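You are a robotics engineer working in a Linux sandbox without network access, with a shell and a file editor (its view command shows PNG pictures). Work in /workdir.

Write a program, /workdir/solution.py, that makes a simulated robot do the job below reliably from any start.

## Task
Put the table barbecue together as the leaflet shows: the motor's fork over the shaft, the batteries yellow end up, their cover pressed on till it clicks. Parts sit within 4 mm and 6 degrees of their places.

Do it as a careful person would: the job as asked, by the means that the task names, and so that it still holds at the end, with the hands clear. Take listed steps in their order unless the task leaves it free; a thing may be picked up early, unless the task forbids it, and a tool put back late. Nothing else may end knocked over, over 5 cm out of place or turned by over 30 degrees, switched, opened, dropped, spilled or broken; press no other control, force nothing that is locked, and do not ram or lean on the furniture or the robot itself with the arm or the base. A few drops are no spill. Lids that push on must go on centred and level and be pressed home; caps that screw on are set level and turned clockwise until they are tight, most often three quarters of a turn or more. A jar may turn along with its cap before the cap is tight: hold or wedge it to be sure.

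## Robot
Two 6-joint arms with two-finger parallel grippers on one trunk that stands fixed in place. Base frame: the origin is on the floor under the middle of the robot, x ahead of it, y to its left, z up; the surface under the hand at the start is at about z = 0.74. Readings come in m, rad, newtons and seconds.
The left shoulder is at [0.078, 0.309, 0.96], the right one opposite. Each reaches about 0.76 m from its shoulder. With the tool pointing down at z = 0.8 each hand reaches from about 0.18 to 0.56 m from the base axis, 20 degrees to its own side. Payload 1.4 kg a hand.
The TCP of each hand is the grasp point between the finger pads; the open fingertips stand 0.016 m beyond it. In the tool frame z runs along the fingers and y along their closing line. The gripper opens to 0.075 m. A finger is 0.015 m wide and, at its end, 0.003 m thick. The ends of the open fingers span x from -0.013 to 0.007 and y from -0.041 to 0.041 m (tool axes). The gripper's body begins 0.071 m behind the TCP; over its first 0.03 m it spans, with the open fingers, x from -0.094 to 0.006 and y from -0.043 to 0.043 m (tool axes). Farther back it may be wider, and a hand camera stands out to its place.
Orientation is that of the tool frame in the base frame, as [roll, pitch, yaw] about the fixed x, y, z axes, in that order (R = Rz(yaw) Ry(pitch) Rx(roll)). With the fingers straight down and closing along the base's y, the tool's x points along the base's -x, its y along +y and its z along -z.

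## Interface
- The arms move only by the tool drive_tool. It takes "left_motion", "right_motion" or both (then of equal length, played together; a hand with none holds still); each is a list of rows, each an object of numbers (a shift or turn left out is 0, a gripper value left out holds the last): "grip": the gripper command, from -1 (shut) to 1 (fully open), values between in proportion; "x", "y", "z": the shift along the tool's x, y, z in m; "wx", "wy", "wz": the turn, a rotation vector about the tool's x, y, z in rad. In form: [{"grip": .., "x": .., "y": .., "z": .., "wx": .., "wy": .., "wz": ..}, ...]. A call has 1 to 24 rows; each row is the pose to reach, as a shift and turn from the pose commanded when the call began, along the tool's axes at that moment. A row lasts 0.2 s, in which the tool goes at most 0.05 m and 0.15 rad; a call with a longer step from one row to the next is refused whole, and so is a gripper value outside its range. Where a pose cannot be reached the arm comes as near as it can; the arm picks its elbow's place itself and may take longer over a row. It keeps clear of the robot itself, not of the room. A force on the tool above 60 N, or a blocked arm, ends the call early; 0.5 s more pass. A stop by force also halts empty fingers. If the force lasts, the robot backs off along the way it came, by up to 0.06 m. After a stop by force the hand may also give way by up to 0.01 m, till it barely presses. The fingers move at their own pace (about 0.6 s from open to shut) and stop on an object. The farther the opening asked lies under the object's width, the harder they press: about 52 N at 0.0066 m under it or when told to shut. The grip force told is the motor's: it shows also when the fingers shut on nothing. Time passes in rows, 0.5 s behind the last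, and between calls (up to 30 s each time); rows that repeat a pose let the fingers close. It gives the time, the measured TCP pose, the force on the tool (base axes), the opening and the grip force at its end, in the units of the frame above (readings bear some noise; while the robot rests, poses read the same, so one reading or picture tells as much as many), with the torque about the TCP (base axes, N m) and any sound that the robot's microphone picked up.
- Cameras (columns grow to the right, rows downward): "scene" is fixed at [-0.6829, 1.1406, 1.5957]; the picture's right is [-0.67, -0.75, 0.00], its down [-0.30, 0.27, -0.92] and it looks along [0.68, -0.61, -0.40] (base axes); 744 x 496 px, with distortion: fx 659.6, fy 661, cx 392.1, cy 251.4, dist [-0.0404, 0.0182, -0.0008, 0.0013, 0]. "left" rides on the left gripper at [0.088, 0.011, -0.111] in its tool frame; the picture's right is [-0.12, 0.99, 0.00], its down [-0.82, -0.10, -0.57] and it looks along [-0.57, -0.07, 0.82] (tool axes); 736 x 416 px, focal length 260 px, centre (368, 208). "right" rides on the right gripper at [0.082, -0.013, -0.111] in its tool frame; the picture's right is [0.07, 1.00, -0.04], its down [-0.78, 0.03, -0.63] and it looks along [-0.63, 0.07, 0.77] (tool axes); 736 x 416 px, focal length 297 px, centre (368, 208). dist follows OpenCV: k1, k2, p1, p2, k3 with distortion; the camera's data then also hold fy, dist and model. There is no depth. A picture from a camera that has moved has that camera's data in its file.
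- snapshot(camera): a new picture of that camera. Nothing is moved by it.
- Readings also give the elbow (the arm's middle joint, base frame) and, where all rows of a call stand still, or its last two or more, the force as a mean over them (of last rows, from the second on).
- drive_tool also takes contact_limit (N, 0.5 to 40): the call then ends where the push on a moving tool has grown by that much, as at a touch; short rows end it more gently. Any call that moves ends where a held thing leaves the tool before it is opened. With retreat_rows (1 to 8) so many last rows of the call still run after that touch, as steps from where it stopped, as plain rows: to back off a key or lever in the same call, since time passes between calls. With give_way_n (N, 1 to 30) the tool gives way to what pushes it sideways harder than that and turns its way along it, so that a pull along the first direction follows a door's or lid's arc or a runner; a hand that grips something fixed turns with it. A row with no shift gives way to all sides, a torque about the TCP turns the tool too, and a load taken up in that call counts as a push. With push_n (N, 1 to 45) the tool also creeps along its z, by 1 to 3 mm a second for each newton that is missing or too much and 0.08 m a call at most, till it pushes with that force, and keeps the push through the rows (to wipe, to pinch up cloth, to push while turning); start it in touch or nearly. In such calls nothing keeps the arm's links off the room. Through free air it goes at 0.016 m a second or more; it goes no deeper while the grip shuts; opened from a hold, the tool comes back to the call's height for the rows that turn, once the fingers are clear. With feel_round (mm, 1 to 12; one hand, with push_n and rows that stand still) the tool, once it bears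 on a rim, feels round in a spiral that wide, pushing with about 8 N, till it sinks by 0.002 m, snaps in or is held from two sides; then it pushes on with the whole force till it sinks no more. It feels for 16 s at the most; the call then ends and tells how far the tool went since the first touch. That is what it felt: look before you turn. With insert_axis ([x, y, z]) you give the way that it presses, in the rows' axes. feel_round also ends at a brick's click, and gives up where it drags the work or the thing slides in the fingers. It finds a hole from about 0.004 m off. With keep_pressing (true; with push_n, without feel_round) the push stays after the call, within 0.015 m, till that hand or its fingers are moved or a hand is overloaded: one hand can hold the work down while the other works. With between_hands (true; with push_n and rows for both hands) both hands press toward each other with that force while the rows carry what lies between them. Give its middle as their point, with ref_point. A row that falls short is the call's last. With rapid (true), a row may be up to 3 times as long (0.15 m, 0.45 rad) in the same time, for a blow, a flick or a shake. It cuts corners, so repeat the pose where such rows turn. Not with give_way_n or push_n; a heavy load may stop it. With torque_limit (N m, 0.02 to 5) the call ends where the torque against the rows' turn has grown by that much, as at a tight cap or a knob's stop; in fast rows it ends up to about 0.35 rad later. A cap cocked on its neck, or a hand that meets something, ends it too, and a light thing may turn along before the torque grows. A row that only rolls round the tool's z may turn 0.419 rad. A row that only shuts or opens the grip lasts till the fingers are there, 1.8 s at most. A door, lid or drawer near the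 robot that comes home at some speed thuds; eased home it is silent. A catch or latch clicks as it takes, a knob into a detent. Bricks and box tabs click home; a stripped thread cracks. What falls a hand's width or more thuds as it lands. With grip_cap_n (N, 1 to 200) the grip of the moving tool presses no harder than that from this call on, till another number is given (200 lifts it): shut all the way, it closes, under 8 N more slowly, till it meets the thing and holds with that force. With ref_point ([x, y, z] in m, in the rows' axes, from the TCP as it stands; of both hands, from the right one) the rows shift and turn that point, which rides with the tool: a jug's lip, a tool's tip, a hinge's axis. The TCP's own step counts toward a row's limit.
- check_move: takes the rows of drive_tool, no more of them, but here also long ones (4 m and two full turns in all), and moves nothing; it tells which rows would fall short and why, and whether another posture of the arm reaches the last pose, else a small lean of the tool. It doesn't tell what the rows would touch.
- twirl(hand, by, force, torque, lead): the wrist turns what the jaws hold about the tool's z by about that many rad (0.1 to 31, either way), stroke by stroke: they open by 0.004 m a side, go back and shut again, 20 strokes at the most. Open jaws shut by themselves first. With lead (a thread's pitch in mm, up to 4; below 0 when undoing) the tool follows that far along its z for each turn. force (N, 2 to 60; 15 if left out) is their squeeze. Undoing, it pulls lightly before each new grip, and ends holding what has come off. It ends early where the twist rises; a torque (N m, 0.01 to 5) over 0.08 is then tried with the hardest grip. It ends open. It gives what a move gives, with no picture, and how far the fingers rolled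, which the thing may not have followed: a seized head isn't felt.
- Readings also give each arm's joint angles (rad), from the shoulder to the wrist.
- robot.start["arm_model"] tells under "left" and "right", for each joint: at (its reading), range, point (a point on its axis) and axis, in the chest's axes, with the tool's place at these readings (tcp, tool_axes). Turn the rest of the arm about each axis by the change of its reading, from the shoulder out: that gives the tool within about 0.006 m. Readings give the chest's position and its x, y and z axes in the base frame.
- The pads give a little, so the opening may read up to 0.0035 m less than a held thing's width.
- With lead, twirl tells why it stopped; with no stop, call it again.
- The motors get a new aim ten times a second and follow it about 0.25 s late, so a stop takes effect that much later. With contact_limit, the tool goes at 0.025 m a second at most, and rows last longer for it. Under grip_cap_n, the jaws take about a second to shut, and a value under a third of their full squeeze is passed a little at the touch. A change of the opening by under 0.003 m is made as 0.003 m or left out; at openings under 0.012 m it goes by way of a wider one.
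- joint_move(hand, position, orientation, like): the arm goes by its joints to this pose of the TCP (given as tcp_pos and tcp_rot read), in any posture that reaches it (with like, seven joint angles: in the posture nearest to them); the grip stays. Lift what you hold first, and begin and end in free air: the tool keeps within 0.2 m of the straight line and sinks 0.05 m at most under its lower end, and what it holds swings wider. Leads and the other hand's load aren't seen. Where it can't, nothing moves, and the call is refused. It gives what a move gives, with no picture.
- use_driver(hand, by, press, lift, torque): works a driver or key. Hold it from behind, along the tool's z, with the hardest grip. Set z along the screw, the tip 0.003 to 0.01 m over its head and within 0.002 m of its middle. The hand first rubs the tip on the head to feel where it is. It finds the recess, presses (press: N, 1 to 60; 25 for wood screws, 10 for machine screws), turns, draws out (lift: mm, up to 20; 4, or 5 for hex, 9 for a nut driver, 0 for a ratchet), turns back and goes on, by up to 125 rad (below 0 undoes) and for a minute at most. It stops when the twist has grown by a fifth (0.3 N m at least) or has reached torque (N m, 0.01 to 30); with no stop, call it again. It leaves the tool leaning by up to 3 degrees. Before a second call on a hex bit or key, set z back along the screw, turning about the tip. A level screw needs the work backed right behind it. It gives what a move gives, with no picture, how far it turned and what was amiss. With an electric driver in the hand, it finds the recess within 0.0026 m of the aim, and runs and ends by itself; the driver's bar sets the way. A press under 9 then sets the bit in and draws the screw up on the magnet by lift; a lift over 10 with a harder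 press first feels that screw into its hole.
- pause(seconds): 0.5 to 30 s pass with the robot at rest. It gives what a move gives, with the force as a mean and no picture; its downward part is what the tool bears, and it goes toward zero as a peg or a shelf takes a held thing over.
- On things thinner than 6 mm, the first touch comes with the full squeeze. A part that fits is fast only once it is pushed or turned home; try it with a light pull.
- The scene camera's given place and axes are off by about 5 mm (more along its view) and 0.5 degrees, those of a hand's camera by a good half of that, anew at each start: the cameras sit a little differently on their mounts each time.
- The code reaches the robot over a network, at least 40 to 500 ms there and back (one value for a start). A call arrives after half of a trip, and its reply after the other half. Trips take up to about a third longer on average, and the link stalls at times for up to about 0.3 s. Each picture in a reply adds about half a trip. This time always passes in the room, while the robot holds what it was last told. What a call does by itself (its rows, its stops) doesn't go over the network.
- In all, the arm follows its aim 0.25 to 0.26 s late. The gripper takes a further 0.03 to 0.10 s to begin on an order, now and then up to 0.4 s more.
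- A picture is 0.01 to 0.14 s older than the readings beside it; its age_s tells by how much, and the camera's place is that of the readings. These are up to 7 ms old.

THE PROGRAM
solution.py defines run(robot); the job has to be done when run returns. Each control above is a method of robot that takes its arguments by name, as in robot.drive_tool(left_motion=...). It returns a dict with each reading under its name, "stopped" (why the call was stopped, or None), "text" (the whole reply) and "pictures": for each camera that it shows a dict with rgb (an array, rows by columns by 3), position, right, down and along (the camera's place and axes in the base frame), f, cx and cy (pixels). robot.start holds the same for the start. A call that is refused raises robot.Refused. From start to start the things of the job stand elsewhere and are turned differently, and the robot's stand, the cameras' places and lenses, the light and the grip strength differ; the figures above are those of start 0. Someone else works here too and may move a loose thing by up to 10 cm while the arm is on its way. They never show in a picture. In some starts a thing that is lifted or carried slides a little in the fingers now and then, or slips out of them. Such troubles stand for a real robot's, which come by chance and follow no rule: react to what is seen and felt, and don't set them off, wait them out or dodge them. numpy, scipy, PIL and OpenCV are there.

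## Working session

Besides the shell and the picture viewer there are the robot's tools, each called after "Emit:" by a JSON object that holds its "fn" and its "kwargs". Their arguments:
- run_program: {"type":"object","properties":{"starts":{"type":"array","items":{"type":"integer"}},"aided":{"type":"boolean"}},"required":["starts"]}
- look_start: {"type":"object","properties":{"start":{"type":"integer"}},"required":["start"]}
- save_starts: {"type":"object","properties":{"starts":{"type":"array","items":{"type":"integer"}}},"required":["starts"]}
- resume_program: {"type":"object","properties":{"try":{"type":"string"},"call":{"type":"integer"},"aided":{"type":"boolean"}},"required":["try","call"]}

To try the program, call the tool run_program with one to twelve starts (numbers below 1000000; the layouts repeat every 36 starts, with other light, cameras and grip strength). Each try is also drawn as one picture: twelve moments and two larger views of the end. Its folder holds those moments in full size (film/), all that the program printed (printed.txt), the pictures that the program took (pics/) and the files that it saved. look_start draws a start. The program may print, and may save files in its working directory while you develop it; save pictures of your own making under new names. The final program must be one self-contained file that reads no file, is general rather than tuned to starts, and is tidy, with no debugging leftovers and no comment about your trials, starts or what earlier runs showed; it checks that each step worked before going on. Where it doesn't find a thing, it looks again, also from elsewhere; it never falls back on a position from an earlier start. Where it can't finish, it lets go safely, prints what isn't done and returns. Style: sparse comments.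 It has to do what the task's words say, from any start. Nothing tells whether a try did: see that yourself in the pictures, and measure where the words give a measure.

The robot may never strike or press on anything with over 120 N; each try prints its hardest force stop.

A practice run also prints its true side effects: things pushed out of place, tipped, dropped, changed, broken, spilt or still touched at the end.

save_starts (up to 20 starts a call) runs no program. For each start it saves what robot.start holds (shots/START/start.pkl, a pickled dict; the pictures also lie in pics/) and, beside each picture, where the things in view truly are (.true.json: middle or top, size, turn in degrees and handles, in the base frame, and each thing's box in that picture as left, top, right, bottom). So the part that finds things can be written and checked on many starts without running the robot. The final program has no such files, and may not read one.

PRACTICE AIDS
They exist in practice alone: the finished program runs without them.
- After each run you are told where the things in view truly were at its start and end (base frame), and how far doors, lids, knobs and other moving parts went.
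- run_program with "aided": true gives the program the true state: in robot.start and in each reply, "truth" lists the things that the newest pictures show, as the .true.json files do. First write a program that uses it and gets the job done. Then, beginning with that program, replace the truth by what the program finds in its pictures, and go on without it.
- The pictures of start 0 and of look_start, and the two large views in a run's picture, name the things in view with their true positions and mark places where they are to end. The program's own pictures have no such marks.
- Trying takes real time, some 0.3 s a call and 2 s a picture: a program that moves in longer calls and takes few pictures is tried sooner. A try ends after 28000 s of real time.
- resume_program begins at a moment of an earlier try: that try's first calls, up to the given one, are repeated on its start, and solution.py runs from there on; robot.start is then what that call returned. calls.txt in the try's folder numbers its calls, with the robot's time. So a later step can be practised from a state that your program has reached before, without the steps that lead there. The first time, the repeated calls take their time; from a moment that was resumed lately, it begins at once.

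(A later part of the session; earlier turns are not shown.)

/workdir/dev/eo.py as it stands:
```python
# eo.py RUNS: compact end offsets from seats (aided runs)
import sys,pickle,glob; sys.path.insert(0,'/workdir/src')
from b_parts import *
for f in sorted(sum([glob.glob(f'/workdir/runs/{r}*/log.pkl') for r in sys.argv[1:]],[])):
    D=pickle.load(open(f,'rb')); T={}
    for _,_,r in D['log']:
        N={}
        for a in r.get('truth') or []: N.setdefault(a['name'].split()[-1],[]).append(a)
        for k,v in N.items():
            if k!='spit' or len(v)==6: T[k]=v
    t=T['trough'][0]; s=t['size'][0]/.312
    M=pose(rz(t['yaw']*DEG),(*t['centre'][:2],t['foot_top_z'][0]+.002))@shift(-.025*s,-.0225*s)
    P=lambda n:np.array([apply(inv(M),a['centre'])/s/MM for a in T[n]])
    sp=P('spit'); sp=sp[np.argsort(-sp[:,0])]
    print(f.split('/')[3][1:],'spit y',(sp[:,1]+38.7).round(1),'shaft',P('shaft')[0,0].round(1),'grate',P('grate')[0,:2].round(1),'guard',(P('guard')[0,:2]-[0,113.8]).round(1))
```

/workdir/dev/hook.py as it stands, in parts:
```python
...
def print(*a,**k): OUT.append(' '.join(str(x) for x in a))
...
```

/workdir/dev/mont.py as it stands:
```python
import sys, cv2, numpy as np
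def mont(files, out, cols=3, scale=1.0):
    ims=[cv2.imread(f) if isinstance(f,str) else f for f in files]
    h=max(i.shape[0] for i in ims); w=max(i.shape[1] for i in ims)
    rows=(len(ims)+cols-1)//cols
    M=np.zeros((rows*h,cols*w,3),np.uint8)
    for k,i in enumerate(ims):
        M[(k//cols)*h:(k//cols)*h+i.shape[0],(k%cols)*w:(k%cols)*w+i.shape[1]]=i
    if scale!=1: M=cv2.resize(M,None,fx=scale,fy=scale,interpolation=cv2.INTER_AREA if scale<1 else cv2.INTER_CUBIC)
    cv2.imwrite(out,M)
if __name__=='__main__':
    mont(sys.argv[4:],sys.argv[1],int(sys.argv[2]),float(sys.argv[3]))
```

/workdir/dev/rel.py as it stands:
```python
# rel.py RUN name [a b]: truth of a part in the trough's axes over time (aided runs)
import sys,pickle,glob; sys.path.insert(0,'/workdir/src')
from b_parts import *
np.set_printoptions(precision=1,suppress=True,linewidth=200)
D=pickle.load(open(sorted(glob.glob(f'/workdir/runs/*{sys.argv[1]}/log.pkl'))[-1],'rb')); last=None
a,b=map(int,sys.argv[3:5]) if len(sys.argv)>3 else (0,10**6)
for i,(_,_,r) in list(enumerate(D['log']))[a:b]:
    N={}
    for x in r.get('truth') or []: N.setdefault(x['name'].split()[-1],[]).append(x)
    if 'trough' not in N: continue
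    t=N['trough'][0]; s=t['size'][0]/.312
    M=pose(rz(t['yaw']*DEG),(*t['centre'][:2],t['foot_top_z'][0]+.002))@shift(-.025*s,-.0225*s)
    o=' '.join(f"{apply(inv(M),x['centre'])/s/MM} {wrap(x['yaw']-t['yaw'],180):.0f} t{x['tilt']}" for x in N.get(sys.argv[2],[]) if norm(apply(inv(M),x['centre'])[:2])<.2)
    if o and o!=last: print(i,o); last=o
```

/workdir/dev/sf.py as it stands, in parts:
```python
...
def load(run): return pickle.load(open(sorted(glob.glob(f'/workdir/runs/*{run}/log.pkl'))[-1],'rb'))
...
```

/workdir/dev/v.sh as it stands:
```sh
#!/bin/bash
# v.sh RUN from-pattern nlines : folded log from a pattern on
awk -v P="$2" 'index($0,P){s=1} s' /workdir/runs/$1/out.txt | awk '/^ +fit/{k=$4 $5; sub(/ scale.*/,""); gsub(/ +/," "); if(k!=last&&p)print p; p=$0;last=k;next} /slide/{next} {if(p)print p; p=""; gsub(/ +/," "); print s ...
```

Emit:
{"fn": "run_program", "kwargs": {"starts": [157,160,161,162,163,166,169,170], "aided": true}}

```text
start 157: the program ran to its end; ended at 1324 s after 691 calls; force stops 0; side effects: none; picture: runs/035_start157/film.png
truly, at the start (base frame, m): barbecue trough middle [0.735, -0.023, 0.827], turned -3.0 degrees; charcoal grate middle [0.346, -0.022, 0.772], turned -89.0 degrees; notched spit rest middle [0.407, -0.314, 0.781], turned 6.0 degrees; notched spit rest middle [0.402, -0.271, 0.781], turned 6.0 degrees; brass worm shaft middle [0.39, -0.415, 0.766], turned -167.0 degrees; red spit motor middle [0.378, -0.192, 0.777], turned -89.0 degrees; blue battery middle [0.603, -0.277, 0.768], turned 46.0 degrees; blue battery middle [0.506, -0.155, 0.768], turned -12.0 degrees; cogged spit middle [0.356, 0.421, 0.767], turned -82.0 degrees; cogged spit middle [0.363, 0.375, 0.767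], turned -82.0 degrees; cogged spit middle [0.37, 0.327, 0.767], turned -82.0 degrees; cogged spit middle [0.377, 0.28, 0.767], turned -81.0 degrees; cogged spit middle [0.383, 0.234, 0.767], turned -82.0 degrees; cogged spit middle [0.39, 0.187, 0.767], turned -82.0 degrees; red cog guard middle [0.488, -0.549, 0.756], turned -8.0 degrees; battery cover middle [0.756, -0.289, 0.758], turned 20.0 degrees
truly, at the end (base frame, m): barbecue trough middle [0.442, -0.005, 0.827], turned -155.0 degrees; charcoal grate middle [0.455, 0.027, 0.821], turned -155.0 degrees; notched spit rest middle [0.423, 0.096, 0.861], turned 25.0 degrees; notched spit rest middle [0.488, -0.043, 0.861], turned 25.0 degrees; brass worm shaft middle [0.5, -0.061, 0.857], turned -155.0 degrees; red spit motor middle [0.355, -0.13, 0.851], turned -155.0 degrees; cogged spit middle [0.53, 0.101, 0.88], turned -155.0 degrees; cogged spit middle [0.494, 0.086, 0.88], turned -155.0 degrees; cogged spit middle [0.458, 0.069, 0.88], turned -155.0 degrees; cogged spit middle [0.422, 0.052, 0.88], turned -155.0 degrees; cogged spit middle [0.386, 0.036, 0.88], turned -155.0 degrees; cogged spit middle [0.351, 0.02, 0.88], turned -155.0 degrees; red cog guard middle [0.506, -0.078, 0.911], turned 25.0 degrees; battery cover middle [0.35, -0.132, 0.892], turned -155.0 degrees; shaft block middle [0.39, -0.415, 0.755], turned -77.0 degrees; spit rack middle [0.411, 0.31, 0.757], turned -82.0 degrees
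drag:r8/8>-39 grate:l6@40 x x c c drag:l18/18>-165 drag:l4/4>-163 grate:l15@20 c c rest:r37@20 ? rest:r38@30 ? shaft:r81@20 x x x motor:r16@30 battery:r57@0 battery:r82@30 pullbattery cover[ 0.1  1.4 -0.7 -1.7 -0.5 -1.8][-0.15 -0.   -0.  ] cover:r1@-15 press6! spit:l2@0 spit:l3@10 spit:l4@20 spit:l5@30 guard:r104@30 The barbecue is put together. 2211s

start 160: the program ran to its end; ended at 1165 s after 629 calls; force stops 0; side effects: none; picture: runs/035_start160/film.png
truly, at the start (base frame, m): barbecue trough middle [0.618, -0.041, 0.821], turned 0.0 degrees; charcoal grate middle [0.343, 0.007, 0.768], turned -92.0 degrees; notched spit rest middle [0.399, -0.3, 0.776], turned -16.0 degrees; notched spit rest middle [0.41, -0.259, 0.776], turned -16.0 degrees; brass worm shaft middle [0.382, -0.378, 0.762], turned 171.0 degrees; red spit motor middle [0.261, -0.167, 0.772], turned -34.0 degrees; blue battery middle [0.664, -0.426, 0.764], turned 10.0 degrees; blue battery middle [0.558, -0.25, 0.764], turned 2.0 degrees; cogged spit middle [0.468, 0.387, 0.763], turned -92.0 degrees; cogged spit middle [0.466, 0.342, 0.763], turned -92.0 degrees; cogged spit middle [0.464, 0.295, 0.763], turned -92.0 degrees; cogged spit middle [0.462, 0.25, 0.763], turned -92.0 degrees; cogged spit middle [0.46, 0.204, 0.763], turned -92.0 degrees; cogged spit middle [0.458, 0.158, 0.763], turned -92.0 degrees; red cog guard middle [0.321, -0.491, 0.752], turned 166.0 degrees; battery cover middle [0.58, -0.518, 0.754], turned 98.0 degrees
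truly, at the end (base frame, m): barbecue trough middle [0.408, -0.04, 0.821], turned -115.0 degrees; charcoal grate middle [0.399, -0.007, 0.815], turned 64.0 degrees; notched spit rest middle [0.466, -0.039, 0.854], turned 65.0 degrees; notched spit rest middle [0.332, 0.025, 0.854], turned 65.0 degrees; brass worm shaft middle [0.485, -0.049, 0.85], turned -116.0 degrees; red spit motor middle [0.419, -0.188, 0.844], turned -115.0 degrees; cogged spit middle [0.408, 0.095, 0.872], turned -115.0 degrees; cogged spit middle [0.39, 0.06, 0.872], turned -116.0 degrees; cogged spit middle [0.375, 0.026, 0.872], turned -115.0 degrees; cogged spit middle [0.358, -0.008, 0.872], turned -116.0 degrees; cogged spit middle [0.341, -0.044, 0.872], turned -115.0 degrees; cogged spit middle [0.325, -0.078, 0.872], turned -115.0 degrees; red cog guard middle [0.501, -0.056, 0.902], turned -115.0 degrees; battery cover middle [0.417, -0.193, 0.884], turned 65.0 degrees; shaft block middle [0.382, -0.377, 0.751], turned -99.0 degrees; slotted block middle [0.404, -0.28, 0.751], turned -106.0 degrees
grate:r7@47 c slid3 c slid6 c slid-2 drag:l14/15>-126 grate:r14@10 rest:r37@20 rest:r36@10 shaft:r82@30 motor:r26@20 battery:r13@0 battery:r50@40 cover:r5@30 x x x x x x press14! spit:l3@10 c spit:l3@10 guard:r82@30 The barbecue is put together. 1949s

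start 161: the program ran to its end; ended at 925 s after 574 calls; force stops 0; side effects: none; picture: runs/035_start161/film.png
truly, at the start (base frame, m): barbecue trough middle [0.445, -0.087, 0.819], turned -99.0 degrees; charcoal grate middle [0.231, -0.025, 0.767], turned 87.0 degrees; notched spit rest middle [0.299, -0.325, 0.775], turned -2.0 degrees; notched spit rest middle [0.3, -0.284, 0.775], turned -2.0 degrees; brass worm shaft middle [0.306, -0.413, 0.761], turned 5.0 degrees; red spit motor middle [0.23, -0.196, 0.771], turned 28.0 degrees; blue battery middle [0.459, -0.353, 0.763], turned -156.0 degrees; blue battery middle [0.681, -0.275, 0.763], turned -67.0 degrees; cogged spit middle [0.369, 0.419, 0.762], turned -98.0 degrees; cogged spit middle [0.362, 0.373, 0.762], turned -98.0 degrees; cogged spit middle [0.356, 0.328, 0.762], turned -98.0 degrees; cogged spit middle [0.349, 0.284, 0.762], turned -98.0 degrees; cogged spit middle [0.343, 0.239, 0.762], turned -98.0 degrees; cogged spit middle [0.337, 0.194, 0.762], turned -98.0 degrees; red cog guard middle [0.433, -0.502, 0.751], turned -179.0 degrees; battery cover middle [0.714, -0.353, 0.753], turned -173.0 degrees
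truly, at the end (base frame, m): barbecue trough middle [0.387, -0.055, 0.819], turned -142.0 degrees; charcoal grate middle [0.392, -0.022, 0.814], turned 38.0 degrees; notched spit rest middle [0.348, 0.035, 0.852], turned 38.0 degrees; notched spit rest middle [0.437, -0.081, 0.852], turned 38.0 degrees; brass worm shaft middle [0.449, -0.098, 0.848], turned 38.0 degrees; red spit motor middle [0.331, -0.19, 0.842], turned -142.0 degrees; cogged spit middle [0.444, 0.063, 0.87], turned -142.0 degrees; cogged spit middle [0.414, 0.04, 0.87], turned -142.0 degrees; cogged spit middle [0.385, 0.018, 0.87], turned -142.0 degrees; cogged spit middle [0.355, -0.005, 0.87], turned -142.0 degrees; cogged spit middle [0.325, -0.029, 0.87], turned -142.0 degrees; cogged spit middle [0.296, -0.052, 0.87], turned -142.0 degrees; red cog guard middle [0.461, -0.111, 0.899], turned -142.0 degrees; battery cover middle [0.327, -0.193, 0.882], turned 37.0 degrees; shaft block middle [0.306, -0.41, 0.75], turned -85.0 degrees; slotted block middle [0.299, -0.306, 0.75], turned -92.0 degrees
grate:r14@10 drag:r6/6>-144 rest:r36@10 shaft:r80@10 [worm shaft LOST #165] found[ 1  2 21  0  0  0] shaft:r123@0 motor:r35@0 battery:r46@0 battery:r72@40 pullbattery cover[-0.   1.3 -0.7 -1.4 -0.5 -1.4][-0.15  0.01 -0.  ] cover:r2@0 press6! spit:l3@10 guard:r102@10 The barbecue is put together. 1828s

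start 162: the program ran to its end; ended at 1375 s after 768 calls; force stops 0; side effects: none; picture: runs/035_start162/film.png
truly, at the start (base frame, m): barbecue trough middle [0.644, 0.153, 0.818], turned 2.0 degrees; charcoal grate middle [0.406, 0.189, 0.765], turned -86.0 degrees; notched spit rest middle [0.461, -0.148, 0.774], turned 21.0 degrees; notched spit rest middle [0.446, -0.109, 0.774], turned 21.0 degrees; brass worm shaft middle [0.471, -0.22, 0.759], turned -163.0 degrees; red spit motor middle [0.409, -0.003, 0.77], turned 42.0 degrees; blue battery middle [0.607, -0.054, 0.762], turned -34.0 degrees; blue battery middle [0.572, -0.033, 0.762], turned -94.0 degrees; cogged spit middle [0.377, 0.581, 0.761], turned -77.0 degrees; cogged spit middle [0.387, 0.537, 0.761], turned -77.0 degrees; cogged spit middle [0.397, 0.492, 0.761], turned -77.0 degrees; cogged spit middle [0.407, 0.449, 0.761], turned -77.0 degrees; cogged spit middle [0.417, 0.405, 0.761], turned -77.0 degrees; cogged spit middle [0.427, 0.36, 0.761], turned -77.0 degrees; red cog guard middle [0.568, -0.336, 0.75], turned 153.0 degrees; battery cover middle [0.727, -0.035, 0.752], turned -111.0 degrees
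truly, at the end (base frame, m): barbecue trough middle [0.479, 0.095, 0.818], turned -163.0 degrees; charcoal grate middle [0.496, 0.123, 0.813], turned -163.0 degrees; notched spit rest middle [0.474, 0.193, 0.851], turned 17.0 degrees; notched spit rest middle [0.517, 0.052, 0.851], turned 17.0 degrees; brass worm shaft middle [0.522, 0.033, 0.847], turned -163.0 degrees; red spit motor middle [0.379, -0.011, 0.841], turned -163.0 degrees; cogged spit middle [0.575, 0.186, 0.869], turned -164.0 degrees; cogged spit middle [0.54, 0.173, 0.869], turned -164.0 degrees; cogged spit middle [0.504, 0.161, 0.869], turned -163.0 degrees; cogged spit middle [0.467, 0.15, 0.869], turned -164.0 degrees; cogged spit middle [0.431, 0.139, 0.869], turned -164.0 degrees; cogged spit middle [0.396, 0.128, 0.869], turned -164.0 degrees; red cog guard middle [0.528, 0.016, 0.899], turned -163.0 degrees; battery cover middle [0.374, -0.012, 0.881], turned 17.0 degrees; spit rack middle [0.438, 0.478, 0.751], turned -77.0 degrees; shaft block middle [0.472, -0.22, 0.749], turned -73.0 degrees
grate:l6@40 aside motor:l2@0 drag:l13/19>-160 drag:l8/8>-167 grate:l15@20 rest:r39@40 rest:r43@60 slid1 shaft:r82@30 [trough LOST #264] found[2 0 0 0 0 0] motor:l14@10 battery:r104@30 battery:r193@40 pullbattery cover[ 0.4  1.5 -0.9 -2.   0.1  1.6][-0.1  -0.09 -0.  ] cover:r17@40 x x x press28! spit:l2@0 spit:l3@10 spit:l5@30 x c c c spit:l6@40 guard:r138@40 x x x x x x x x The barbecue is put together. 2495s

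start 163: the program ran to its end; ended at 1183 s after 607 calls; force stops 0; side effects: none; picture: runs/035_start163/film.png
truly, at the start (base frame, m): barbecue trough middle [0.522, -0.062, 0.817], turned -102.0 degrees; charcoal grate middle [0.312, 0.049, 0.765], turned -93.0 degrees; notched spit rest middle [0.393, -0.308, 0.773], turned -9.0 degrees; notched spit rest middle [0.4, -0.264, 0.773], turned -9.0 degrees; brass worm shaft middle [0.357, -0.378, 0.759], turned -180.0 degrees; red spit motor middle [0.244, -0.142, 0.769], turned 59.0 degrees; blue battery middle [0.547, -0.275, 0.761], turned -146.0 degrees; blue battery middle [0.327, -0.153, 0.761], turned -97.0 degrees; cogged spit middle [0.487, 0.441, 0.76], turned -91.0 degrees; cogged spit middle [0.487, 0.396, 0.76], turned -91.0 degrees; cogged spit middle [0.486, 0.351, 0.76], turned -91.0 degrees; cogged spit middle [0.486, 0.306, 0.76], turned -91.0 degrees; cogged spit middle [0.486, 0.261, 0.76], turned -91.0 degrees; cogged spit middle [0.485, 0.216, 0.76], turned -91.0 degrees; red cog guard middle [0.337, -0.496, 0.75], turned 3.0 degrees; battery cover middle [0.702, -0.373, 0.751], turned -108.0 degrees
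truly, at the end (base frame, m): barbecue trough middle [0.368, 0.051, 0.817], turned -175.0 degrees; charcoal grate middle [0.391, 0.074, 0.811], turned -175.0 degrees; notched spit rest middle [0.396, 0.003, 0.85], turned 5.0 degrees; notched spit rest middle [0.385, 0.147, 0.85], turned 5.0 degrees; brass worm shaft middle [0.398, -0.018, 0.846], turned -175.0 degrees; red spit motor middle [0.249, -0.03, 0.84], turned -175.0 degrees; cogged spit middle [0.481, 0.12, 0.867], turned -176.0 degrees; cogged spit middle [0.444, 0.116, 0.867], turned -176.0 degrees; cogged spit middle [0.407, 0.112, 0.867], turned -175.0 degrees; cogged spit middle [0.369, 0.111, 0.867], turned -176.0 degrees; cogged spit middle [0.332, 0.106, 0.867], turned -176.0 degrees; cogged spit middle [0.295, 0.102, 0.867], turned -176.0 degrees; red cog guard middle [0.4, -0.036, 0.897], turned 5.0 degrees; battery cover middle [0.244, -0.031, 0.879], turned 6.0 degrees; shaft block middle [0.357, -0.378, 0.749], turned -90.0 degrees; slotted block middle [0.396, -0.286, 0.749], turned -99.0 degrees
grate:r16@30 drag:r12/12>-174 grate:l13@0 rest:r36@10 rest:r40@47 shaft:r79@0 motor:r35@0 battery:r90@0 battery:r167@0 cover:r18@47 x x press6! spit:l2@0 c spit:l2@0 c c spit:l2@0 spit:l3@10 guard:r135@10 The barbecue is put together. 2007s

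start 166: the program ran to its end; ended at 1196 s after 623 calls; force stops 0; side effects: none; picture: runs/035_start166/film.png
truly, at the start (base frame, m): barbecue trough middle [0.441, -0.084, 0.825], turned -84.0 degrees; charcoal grate middle [0.244, -0.064, 0.772], turned -86.0 degrees; notched spit rest middle [0.346, -0.383, 0.78], turned -5.0 degrees; notched spit rest middle [0.35, -0.339, 0.78], turned -5.0 degrees; brass worm shaft middle [0.385, -0.463, 0.766], turned -9.0 degrees; red spit motor middle [0.198, -0.242, 0.777], turned -16.0 degrees; blue battery middle [0.582, -0.566, 0.768], turned -71.0 degrees; blue battery middle [0.586, -0.051, 0.768], turned 5.0 degrees; cogged spit middle [0.376, 0.356, 0.768], turned -96.0 degrees; cogged spit middle [0.371, 0.31, 0.768], turned -96.0 degrees; cogged spit middle [0.366, 0.266, 0.768], turned -96.0 degrees; cogged spit middle [0.362, 0.221, 0.768], turned -96.0 degrees; cogged spit middle [0.357, 0.176, 0.768], turned -96.0 degrees; cogged spit middle [0.352, 0.131, 0.768], turned -96.0 degrees; red cog guard middle [0.355, -0.598, 0.757], turned 30.0 degrees; battery cover middle [0.722, -0.419, 0.759], turned -114.0 degrees
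truly, at the end (base frame, m): barbecue trough middle [0.411, -0.101, 0.825], turned -97.0 degrees; charcoal grate middle [0.391, -0.074, 0.819], turned -97.0 degrees; notched spit rest middle [0.464, -0.082, 0.858], turned 83.0 degrees; notched spit rest middle [0.32, -0.065, 0.858], turned 83.0 degrees; brass worm shaft middle [0.486, -0.086, 0.853], turned 83.0 degrees; red spit motor middle [0.466, -0.235, 0.847], turned -97.0 degrees; cogged spit middle [0.369, 0.024, 0.875], turned -97.0 degrees; cogged spit middle [0.363, -0.013, 0.875], turned -97.0 degrees; cogged spit middle [0.359, -0.05, 0.875], turned -97.0 degrees; cogged spit middle [0.354, -0.088, 0.875], turned -97.0 degrees; cogged spit middle [0.349, -0.125, 0.875], turned -97.0 degrees; cogged spit middle [0.345, -0.162, 0.875], turned -97.0 degrees; red cog guard middle [0.503, -0.088, 0.905], turned 83.0 degrees; battery cover middle [0.466, -0.24, 0.887], turned -97.0 degrees; shaft block middle [0.385, -0.461, 0.756], turned -99.0 degrees; slotted block middle [0.348, -0.363, 0.756], turned -95.0 degrees
grate:r14@10 c drag:r3/3>-102 grate:r14@10 c rest:r37@20 ? rest:r35@0 shaft:r82@30 motor:r1@-15 battery:r40@47 battery:r50@40 cover:r8@52 press14! spit:r5@30 c c c spit:l5@30 c c c spit:l4@20 c spit:l3@10 spit:l2@0 c guard:r60@30 The barbecue is put together. 2086s

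start 169: the program ran to its end; ended at 981 s after 608 calls; force stops 0; side effects: none; picture: runs/035_start169/film.png
truly, at the start (base frame, m): barbecue trough middle [0.466, -0.009, 0.818], turned -101.0 degrees; charcoal grate middle [0.269, 0.076, 0.763], turned -96.0 degrees; notched spit rest middle [0.308, -0.24, 0.772], turned 6.0 degrees; notched spit rest middle [0.304, -0.2, 0.772], turned 6.0 degrees; brass worm shaft middle [0.294, -0.35, 0.756], turned 167.0 degrees; red spit motor middle [0.252, -0.098, 0.768], turned -10.0 degrees; blue battery middle [0.68, -0.177, 0.759], turned 62.0 degrees; blue battery middle [0.626, -0.095, 0.759], turned -147.0 degrees; cogged spit middle [0.385, 0.517, 0.758], turned -86.0 degrees; cogged spit middle [0.389, 0.469, 0.758], turned -86.0 degrees; cogged spit middle [0.392, 0.422, 0.758], turned -86.0 degrees; cogged spit middle [0.396, 0.374, 0.758], turned -86.0 degrees; cogged spit middle [0.4, 0.326, 0.758], turned -86.0 degrees; cogged spit middle [0.403, 0.279, 0.758], turned -86.0 degrees; red cog guard middle [0.633, -0.48, 0.747], turned 11.0 degrees; battery cover middle [0.607, -0.231, 0.749], turned -104.0 degrees
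truly, at the end (base frame, m): barbecue trough middle [0.394, 0.023, 0.818], turned -126.0 degrees; charcoal grate middle [0.39, 0.058, 0.812], turned -125.0 degrees; notched spit rest middle [0.328, 0.103, 0.853], turned 54.0 degrees; notched spit rest middle [0.454, 0.013, 0.853], turned 55.0 degrees; brass worm shaft middle [0.472, -0.001, 0.849], turned -126.0 degrees; red spit motor middle [0.377, -0.13, 0.842], turned -126.0 degrees; cogged spit middle [0.418, 0.161, 0.872], turned -126.0 degrees; cogged spit middle [0.393, 0.129, 0.872], turned -126.0 degrees; cogged spit middle [0.37, 0.097, 0.872], turned -126.0 degrees; cogged spit middle [0.347, 0.065, 0.872], turned -125.0 degrees; cogged spit middle [0.324, 0.032, 0.872], turned -126.0 degrees; cogged spit middle [0.301, 0.0, 0.872], turned -125.0 degrees; red cog guard middle [0.486, -0.01, 0.903], turned 54.0 degrees; battery cover middle [0.374, -0.134, 0.884], turned -126.0 degrees; shaft block middle [0.294, -0.349, 0.746], turned -103.0 degrees; spit rack middle [0.432, 0.401, 0.748], turned -86.0 degrees
grate:l5@30 drag:l5/5>-83 drag:l7/7>-131 grate:l2@0 c rest:r16@30 rest:r37@20 shaft:r38@30 motor:r25@10 battery:r62@47 battery:r61@40 cover:r5@30 press28! spit:l3@10 spit:l2@0 c c spit:l3@10 guard:r94@40 The barbecue is put together. 1896s

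start 170: the program ran to its end; ended at 1174 s after 654 calls; force stops 0; side effects: none; picture: runs/035_start170/film.png
truly, at the start (base frame, m): barbecue trough middle [0.456, -0.145, 0.827], turned -69.0 degrees; charcoal grate middle [0.22, -0.012, 0.775], turned -92.0 degrees; notched spit rest middle [0.354, -0.376, 0.784], turned -5.0 degrees; notched spit rest middle [0.357, -0.335, 0.784], turned -5.0 degrees; brass worm shaft middle [0.397, -0.477, 0.769], turned -164.0 degrees; red spit motor middle [0.229, -0.209, 0.78], turned -139.0 degrees; blue battery middle [0.546, -0.315, 0.771], turned -130.0 degrees; blue battery middle [0.643, -0.35, 0.771], turned 180.0 degrees; cogged spit middle [0.329, 0.381, 0.771], turned -76.0 degrees; cogged spit middle [0.34, 0.338, 0.771], turned -76.0 degrees; cogged spit middle [0.35, 0.294, 0.771], turned -76.0 degrees; cogged spit middle [0.361, 0.25, 0.771], turned -76.0 degrees; cogged spit middle [0.372, 0.207, 0.771], turned -76.0 degrees; cogged spit middle [0.383, 0.163, 0.771], turned -76.0 degrees; red cog guard middle [0.324, -0.575, 0.76], turned -20.0 degrees; battery cover middle [0.724, -0.413, 0.762], turned 108.0 degrees
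truly, at the end (base frame, m): barbecue trough middle [0.377, -0.089, 0.827], turned -130.0 degrees; charcoal grate middle [0.376, -0.057, 0.822], turned -131.0 degrees; notched spit rest middle [0.321, -0.01, 0.86], turned 49.0 degrees; notched spit rest middle [0.432, -0.104, 0.86], turned 49.0 degrees; brass worm shaft middle [0.448, -0.117, 0.856], turned -130.0 degrees; red spit motor middle [0.35, -0.232, 0.85], turned -130.0 degrees; cogged spit middle [0.409, 0.038, 0.877], turned -130.0 degrees; cogged spit middle [0.385, 0.009, 0.877], turned -130.0 degrees; cogged spit middle [0.36, -0.019, 0.877], turned -130.0 degrees; cogged spit middle [0.336, -0.047, 0.877], turned -131.0 degrees; cogged spit middle [0.312, -0.076, 0.877], turned -130.0 degrees; cogged spit middle [0.289, -0.105, 0.877], turned -130.0 degrees; red cog guard middle [0.46, -0.129, 0.907], turned 50.0 degrees; battery cover middle [0.347, -0.236, 0.889], turned 50.0 degrees; shaft block middle [0.397, -0.476, 0.759], turned -74.0 degrees; slotted block middle [0.356, -0.357, 0.759], turned -95.0 degrees
drag:r2/2>-60 [no hand can bring the grate to its seat #56] aside grate:r45@-8 grate:r2@0 drag:r9/9>-133 grate:r14@10 rest:r36@10 ? rest:r35@0 shaft:r80@10 motor:r24@0 battery:r24@0 battery:r49@30 cover:r8@52 x x press34! spit:l4@20 spit:l3@10 c spit:l3@10 c c spit:l3@10 c spit:l3@10 guard:r80@10 The barbecue is put together. 2011s
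```

```bash
cd /workdir; python dev/eo.py 035; W=120 dev/v.sh 035_start162 "NOTE guard:r138" 100 | awk '/over/{o=$0;next} /down/{d=$0;next} {if(o)print o; if(d)print d; o="";d=""; print}' | head -42; python dev/rel.py 035_start162 guard 690 768 | tr -s ' ' | tr '\n' ';' | cut -c1-1500
```

```text
35_start157 spit y [1.4 1.7 2.4 2.2 2.  3.6] shaft -3.3 grate [ 0.2 -0.5] guard [-1.6 -0.1]
35_start160 spit y [1.5 1.6 1.8 2.8 2.1 3.6] shaft 0.4 grate [-1.4  0.2] guard [-0.   0.6]
35_start161 spit y [1.5 1.2 0.7 1.1 1.6 2. ] shaft 2.1 grate [ 0.2 -1. ] guard [0.6 0.4]
35_start162 spit y [4.3 4.  4.  4.3 3.3 1.1] shaft 1.6 grate [0.1 0.3] guard [0.8 0.3]
35_start163 spit y [ 2.5  1.7 -0.1  2.3  1.5  0.8] shaft 0.5 grate [-0.6  1. ] guard [0.1 0.5]
35_start166 spit y [1.8 1.2 1.7 2.  1.5 3. ] shaft 0.4 grate [ 0.1 -1.2] guard [0.3 0.5]
35_start169 spit y [1.4 1.2 0.4 0.2 0.  1.4] shaft -0.6 grate [-0.2 -0.6] guard [-1.5 -0.4]
35_start170 spit y [2.2 1.1 0.9 1.3 2.5 2.2] shaft 0.0 grate [0.3 0.5] guard [1.5 0.9]
NOTE guard:r138@40 688
 fit 4109 pic 689 cog guard 0.86/539 d [-1.2 0. 1.4 -0.1 -0.1 -0.1]
 fit 4111 pic 692 cog guard 0.86/586 d [-0.1 -0.5 0.3 -0. -0. -0.1]
 width 0.0175 miss [-1.19 -0.42 0. 0.03 -0.24 -0.06]
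 offset [ 0.75 0.1 0.72 0.21 0.4 -0.22]
 fit 4112 pic 695 cog guard 0.83/512 d [-0.1 -0. 0.2 -0. -0.1 0.1]
 fit 4148 pic 697 cog guard 0.83/518 d [-0.6 0.3 0.1 -0. -0. 0. ]
STATE 698
 fit 4150 pic 700 trough 0.49/1196 d [-1.2 -3.2 -0. 0. 0.1 0.5]
 fit 4186 pic 700 cog guard 0.80/516 d [-0.2 -0. -0. -0. 0.1 -0. ]
 over [-0. -0.] [ 0.86 1.23 26.31 0.07 -0.72 -0.18] miss [-0.25 -1.28 -1.32 -0.27 0.67 -0.17] [-5.7 -4.8 -1.9]
 fit 4188 pic 702 trough 0.51/1479 d [-0.5 -3.5 1.4 0.1 0.1 0.4]
 fit 4224 pic 702 cog guard 0.80/512 d [ 0.4 0.1 -0.1 0. -0.1 0. ]
 over [-0. -0.] [ 0.41 0.21 17.93 0.12 0.19 0.02] miss [-0.41 -0.25 -0.88 -0.06 -0.23 0.01] [ 5. 3.2 -0.3]
 down 2 [ 0.3 1.35 5.4 0.45 -0.76 0.22] [-1. -0.7 5.1]
NOTE x 709
 over [-1.51 -0.44] [-0.45 -0.31 18.86 -0.04 0.31 0.17] miss [-1.07 -0.48 0.04 0.14 -0.29 0.17] [-3.1 -1.4 -1.1]
 down 2 [-0.85 -0.33 5.32 0.32 -0.54 0.22] [0.3 1.1 7.4]
NOTE x 716
 fit 4226 pic 717 trough 0.43/1629 d [ 2.2 5.6 -0.5 0.4 0. -0.5]
 fit 4281 pic 717 cog guard 0.81/475 d [-0.9 -0.3 0.1 -1.1 3.6 0.1]
 over [-1.51 0.89] [-0.97 1.35 18.38 -0.02 -0.1 0.11] miss [-0.36 -0.59 -0.38 -0.01 0.1 0.11] [ 1.8 0.6 -0.3]
 down 10 [ 1.79 1.01 4.53 0.45 -0.74 0.26] [ 0.1 -0.4 2. ]
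NOTE x 722
 over [ 1.51 -0.89] [ 1.91 -0.96 18.64 0.08 0.17 0.04] miss [-0.47 -0.04 -0.16 -0.02 -0.19 0.04] [1.7 0.8 0.2]
 down 10 [ 1.99 1.67 4.44 0.56 -1.01 0.02] [1.1 0.9 2.5]
NOTE x 727
 fit 4283 pic 728 trough 0.50/1237 d [-2.3 3.3 0.6 0.5 0.7 0.2]
 fit 4319 pic 728 cog guard 0.82/485 d [-0.6 -0.2 -0.1 -0.4 1.1 0.1]
 over [-2.27 -0. ] [-2.15 -0.1 20.87 0.15 0.14 -0.08] miss [-0.17 0.08 2.06 -0.11 -0.18 -0.08] [ 0.1 0.1 -1.2]
 down 6 [ 5.19 1.7 7.19 0.76 -1.53 -0.29] [0.1 0.7 3.2]
NOTE x 734
 over [2.27 0.89] [ 2.19 1.44 19.89 0.22 0.25 -0.15] miss [ 0.16 -0.44 1.04 -0.15 -0.31 -0.15] [5.3 3.9 0. ]
 down 14 [ 0.93 0.16 2.94 0.07 -0.56 -0.11] [ 0.2 -0.6 0.8]
NOTE x 738
 fit 4321 pic 739 trough 0.46/1109 d [-1.7 5.9 -1.2 1.1 0.3 -0.3]
 fit 4357 pic 739 cog guard 0.81/486 d [-1.1 -0.3 0. -0.6 1.8 0. ]
 over [-0.76 -1.33] [-0.95 -1.2 21.55 -0.03 -0.09 -0.01] miss [ 0.28 -0.1 1.72 -0. 0.09 -0.01] [0.1 0.3 1. ]
 down 7 [ 0.44 -0.46 3.15 0.32 -0.25 0.06] [0.6 0.2 1.2]
NOTE x 745
 over [ 3.02 -0. ] [ 3.28 0.91 19.69 -0.08 0.04 -0.07] miss [ 0.03 -0.96 -0.18 0.09 -0.01 -0.08] [ 1.6 1.4 -0.5]
 down 0 [ 3.37 1.4 7.02 0.95 -1.19 -0.11] [2.3 1.4 3.6]
699 [ -0.2 114.4 198.8] 0 t1;701 [ -1.2 114.7 188.6] 0 t1;703 [ -1.3 118. 183.5] 0 t1;704 [ -0.3 117.7 180.5] 1 t0;705 [ -1.3 118. 178.4] 1 t0;706 [ -1.6 117. 174.4] 1 t2;707 [ -1.6 117. 171.3] 1 t3;708 [ -1.9 116. 171.3] 1 t3;709 [ -0.6 116.7 190.7] 1 t4;710 [ -1.9 116. 186.6] 1 t4;711 [ -1.6 117. 181.5] 1 t4;712 [ -1.9 116. 176.4] 1 t4;713 [ -1.9 116. 172.3] 1 t4;714 [ -1.9 116. 171.3] 1 t3;716 [ -2.8 116.3 189.6] 1 t3;718 [ -2.2 118.3 183.5] 1 t1;719 [ -1.6 120.2 181.5] 1 t1;720 [ -2.6 120.5 179.5] 1 t1;721 [ -4.9 120.1 178.4] 1 t0;722 [ -2.6 120.5 188.6] 1 t1;723 [ 0.3 119.6 184.5] 1 t1;724 [ 0.3 119.6 181.5] 0 t1;725 [ 0. 118.6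 179.5] 0 t1;726 [ -2.5 117.3 178.4] 0 t1;727 [ -0.3 117.7 189.6] 0 t1;729 [ -3.2 118.6 186.6] 0 t0;730 [ -3.2 118.6 184.5] 0 t0;731 [ -2.5 117.3 179.5] 0 t0;732 [ -4.8 116.9 178.4] 0 t0;733 [ -8.3 115.8 178.4] 0 t1;734 [ -3.5 117.6 190.7] 0 t2;735 [ 2.3 119. 185.6] 0 t2;736 [ 1.3 119.3 182.5] 0 t2;737 [ 0. 118.6 180.5] 0 t1;738 [ 1.3 119.3 191.7] 0 t2;740 [ -0.9 115.7 188.6] 1 t0;741 [ -0.9 115.7 185.6] 1 t0;742 [ 0.1 115.4 180.5] 1 t0;743 [ -0.9 115.7 175.4] 1 t1;744 [ -1.2 114.7 174.4] 1 t2;745 [ -2.2 115. 191.7] 1 t2;746 [ 2.6 116.8 186.6] 1 t2;747 [ 3.6 116.5 183.5] 1 t2;748 [ 2.6 116.8 180.5] 1 t2;749 [ 1.4 116.1 177.4] 1 t2;750 [ 1.4 116.1 174.4] 1 t2;751 [ 0.4 116.4 172.3] 1 t3;752 [ -0.9 115.7 171.3] 1 t3;753 [ 2.6 116.8 191.7] 1 t5;754 [ 2.6 116.8 192.7] 1 t5;755 [ -0.2 114.4 186.6] 0 t1;756 [ 1.1 115.1 182.5] 0 t1;757 [ 0.8 114.1 179.5] 
```

```bash
cd /workdir && cat dev/eo.py; cat dev/endoff.py | head -30; ls start0/pics; python -c "
import json;d=json.load(open('start0/pics/000_scene.json'));print(d.keys())"; ls shots/0/pics; python - <<'EOF'
import json
d=json.load(open('/workdir/shots/0/pics/000_scene.true.json')) 
print(type(d), d.keys() if isinstance(d,dict) else len(d))
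t=d['things'] if isinstance(d,dict) else d
print([ (x['name'],list(x.keys())) for x in t][:2]); print([x for x in t if 'cogged' in x['name']][:1]); print({k:v for k,v in d.items() if k!='things'} if isinstance(d,dict) else '')
EOF
```

```text
# eo.py RUNS: compact end offsets from seats (aided runs)
import sys,pickle,glob; sys.path.insert(0,'/workdir/src')
from b_parts import *
for f in sorted(sum([glob.glob(f'/workdir/runs/{r}*/log.pkl') for r in sys.argv[1:]],[])):
    D=pickle.load(open(f,'rb')); T={}
    for _,_,r in D['log']:
        N={}
        for a in r.get('truth') or []: N.setdefault(a['name'].split()[-1],[]).append(a)
        for k,v in N.items():
            if k!='spit' or len(v)==6: T[k]=v
    t=T['trough'][0]; s=t['size'][0]/.312
    M=pose(rz(t['yaw']*DEG),(*t['centre'][:2],t['foot_top_z'][0]+.002))@shift(-.025*s,-.0225*s)
    P=lambda n:np.array([apply(inv(M),a['centre'])/s/MM for a in T[n]])
    sp=P('spit'); sp=sp[np.argsort(-sp[:,0])]
    print(f.split('/')[3][1:],'spit y',(sp[:,1]+38.7).round(1),'shaft',P('shaft')[0,0].round(1),'grate',P('grate')[0,:2].round(1),'guard',(P('guard')[0,:2]-[0,113.8]).round(1))
# endoff.py RUN: last truth of each part in the trough's axes (aided runs)
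import sys,pickle,glob; sys.path.insert(0,'/workdir/src')
from b_parts import *
np.set_printoptions(precision=1,suppress=True,linewidth=200)
for run in sys.argv[1:]:
    D=pickle.load(open(sorted(glob.glob(f'/workdir/runs/*{run}/log.pkl'))[-1],'rb')); T={}
    for _,_,r in D['log']:
        N={}
        for a in r.get('truth') or []: N.setdefault(a['name'].split()[-1],[]).append(a)
        T.update(N)
    t=T['trough'][0]; s=t['size'][0]/.312
    M=pose(rz(t['yaw']*DEG),(*t['centre'][:2],t['foot_top_z'][0]+.002))@shift(-.025*s,-.0225*s)
    print(run,s,t)
    for n in ('grate','rest','shaft','motor','battery','cover','spit','guard'):
        for a in T[n]: print(' ',n,apply(inv(M),a['centre'])/s/MM,round(wrap(a['yaw']-t['yaw'],360),1),a.get('tilt'))
000_left.json
000_left.png
000_right.json
000_right.png
000_scene.json
000_scene.png
dict_keys(['position', 'right', 'down', 'along', 'f', 'cx', 'cy', 'fy', 'dist', 'model', 'age_s'])
000_left.json
000_left.png
000_left.true.json
000_right.json
000_right.png
000_right.true.json
000_scene.json
000_scene.png
000_scene.true.json
<class 'dict'> dict_keys(['time_s', 'things'])
[('barbecue trough', ['name', 'centre', 'size', 'yaw', 'tilt', 'foot_top_z', 'box']), ('charcoal grate', ['name', 'centre', 'size', 'yaw', 'tilt', 'foot_top_z', 'box'])]
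[{'name': 'cogged spit', 'centre': [0.473, 0.387, 0.763], 'size': [0.026, 0.267, 0.026], 'yaw': -99.0, 'tilt': 9, 'foot_top_z': [0.748, 0.778], 'box': [276, 317, 332, 372]}]
{'time_s': 0.0}
```

View /workdir/runs/035_start162/film.png

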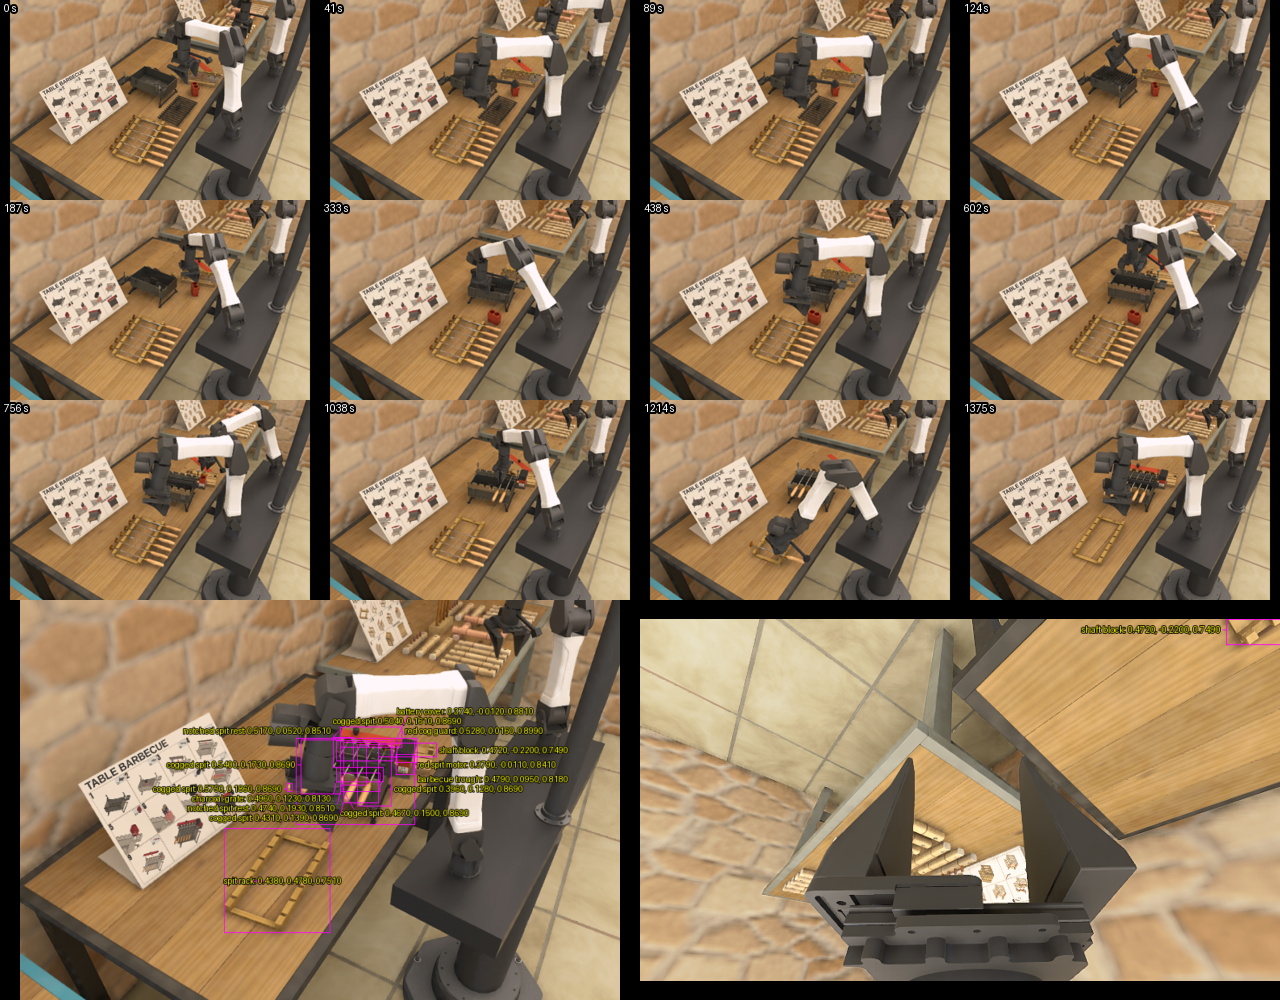

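```bash
cd /workdir && cat dev/sf.py; grep -n "pic \(687\|700\|702\|717\|728\|739\|754\|26[0-9]\) trough" runs/035_start162/out.txt | cut -c1-110
```

```text
# sf.py run cols zoom items...: f12 = fit overlay (cropped), p30 = whole picture, p30:x:y:w:h = crop (upright coords)
import sys,glob,pickle; sys.path.insert(0,'/workdir/src'); sys.path.insert(0,'/workdir/dev')
from d_arm import *
import b_parts
from mont import mont
KINDS={k.name:k for k in vars(b_parts).values() if isinstance(k,Kind)}
def load(run): return pickle.load(open(sorted(glob.glob(f'/workdir/runs/*{run}/log.pkl'))[-1],'rb'))
def picture(D,i,c=None):
    P=D['log'][i][2]['pictures']; c=c or list(P)[0]; p=dict(P[c]); p['rgb']=cv2.imdecode(p['rgb'],1); return c,p
def view_of(D,F):
    c,p=picture(D,F['pic']); v=View(p,F['camera']); v.clear=np.unpackbits(D['masks'][F['pic']]).reshape(v.clear.shape); v.name=c
    S=pose(np.eye(3)*F['scale'])
    return v,[(KINDS[n].shape,a@S) for n,a in F['others'] if n in KINDS]
import os
CROP=tuple(map(int,os.environ.get("C","620,400").split(",")))
def overlay(D,k,z,crop=CROP):
    F=D['fits'][k] if isinstance(k,int) else k; v,O=view_of(D,F); sh=KINDS[F['kind']].shape
    idx,pts,ln=visible_edges(v,sh,F['at'],F['scale'],O,3000); px=v.project(apply(F['at'],pts if len(idx) else sh.corners))[0]
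    if z==0: z=float(np.clip(min(np.array(crop)/(np.ptp(px,axis=0)+30)),0.84,5))
    im=cv2.resize(v.rgb[...,::-1],None,fx=z,fy=z,interpolation=cv2.INTER_CUBIC)
    if len(idx) and not os.environ.get("RAW"):
        w=match(v,F['at'][None],pts,sh.tangent[idx],ln,0.8)[2][0]
        for p,ww in zip(px,w): cv2.circle(im,tuple((((p+0.5)*z-0.5)*16).astype(int)),12 if z>1.2 else 4,(0,255,0) if ww>0.3 else (255,0,255),-1,cv2.LINE_AA,4)
    c=(px.min(0)+px.max(0))/2*z; w,h=crop
    x=int(np.clip(c[0]-w/2,0,max(0,im.shape[1]-w))); y=int(np.clip(c[1]-h/2,0,max(0,im.shape[0]-h))); im=im[y:y+h,x:x+w]
    im=np.ascontiguousarray(im[::-1,::-1] if v.name!='scene' else im)
    cv2.putText(im,f"f{k if isinstance(k,int) else ''} p{F['pic']} {F['score']:.2f}",(5,18),0,0.55,(255,255,0),2); return im
if __name__=='__main__':
    D=load(sys.argv[1]); z=float(sys.argv[3]); ims=[]
    for a in sys.argv[4:]:
        if a[0]=='@': D=load(a[1:]); continue
        if a[0]=='f': ims.append(overlay(D,int(a[1:]),z)); continue
        i,*r=map(int,a[1:].split(':')); c,p=picture(D,i); im=p['rgb'][...,::-1]
        if c!='scene': im=im[::-1,::-1]
        if r: im=im[r[1]:r[1]+r[3],r[0]:r[0]+r[2]]
        zz=z or min(620/im.shape[1],400/im.shape[0])
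        im=cv2.resize(np.ascontiguousarray(im),None,fx=zz,fy=zz,interpolation=cv2.INTER_CUBIC); cv2.putText(im,a,(5,18),0,0.55,(255,255,0),2); ims.append(im)
    mont(ims,'/workdir/view/a.png',int(sys.argv[2]))
1823:     fit 1641 pic 263 trough 0.32/3080 d [ 1.7 -1.1 -0.   0.  -0.  -0. ] scale 0.9823
1824:     fit 1642 pic 263 trough 0.21/3836 d [11.8 -0.7 -0.6 -0.1  0.1  4. ] scale 0.9823
1825:     fit 1643 pic 263 trough 0.24/3793 d [ 7.9 -0.4 -0.2  0.   0.3  3.2] scale 0.9823
1826:     fit 1644 pic 263 trough 0.32/3080 d [ 1.7 -1.1 -0.   0.  -0.  -0. ] scale 0.9823
1832:     fit 1646 pic 269 trough 0.51/3766 d [-0.6  0.4 -0.8 -0.   0.2  0.1] scale 0.9823
4635:     fit 4106 pic 687 trough 0.48/1709 d [ 1.  -0.9 -0.6 -0.1 -0.1  0.2] scale 0.9844
4636:     fit 4107 pic 687 trough 0.48/1710 d [ 1.1 -1.  -0.5 -0.1 -0.   0.3] scale 0.9844
4683:     fit 4149 pic 700 trough 0.48/1292 d [-0.5 -1.1 -0.9  0.  -0.   0.1] scale 0.9843
4684:     fit 4150 pic 700 trough 0.49/1196 d [-1.2 -3.2 -0.   0.   0.1  0.5] scale 0.9843
4723:     fit 4187 pic 702 trough 0.43/1645 d [ 0.6  0.7  0.1  0.1  0.1 -0.2] scale 0.9843
4724:     fit 4188 pic 702 trough 0.51/1479 d [-0.5 -3.5  1.4  0.1  0.1  0.4] scale 0.9843
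4776:     fit 4225 pic 717 trough 0.44/1586 d [ 0.5  0.2  1.2  0.3  0.  -0. ] scale 0.9843
4777:     fit 4226 pic 717 trough 0.43/1629 d [ 2.2  5.6 -0.5  0.4  0.  -0.5] scale 0.9843
4844:     fit 4282 pic 728 trough 0.49/1317 d [-0.8  1.2  0.9 -0.1 -0.1  0.1] scale 0.9843
4845:     fit 4283 pic 728 trough 0.50/1237 d [-2.3  3.3  0.6  0.5  0.7  0.2] scale 0.9843
4893:     fit 4320 pic 739 trough 0.44/1110 d [-1.3  1.6  0.4  0.1  0.1  0.1] scale 0.9843
4894:     fit 4321 pic 739 trough 0.46/1109 d [-1.7  5.9 -1.2  1.1  0.3 -0.3] scale 0.9843
4946:     fit 4358 pic 754 trough 0.49/1007 d [ 1.7  2.4  1.2  0.2  0.  -0.5] scale 0.9843
4947:     fit 4359 pic 754 trough 0.49/1234 d [ 3.7  7.1 -0.3 -0.  -0.3 -1.3] scale 0.9843
```

```bash
cd /workdir && python dev/sf.py 035_start162 2 1.3 f4107 f4187 f4188 f1641
```

```text
(no output)
```

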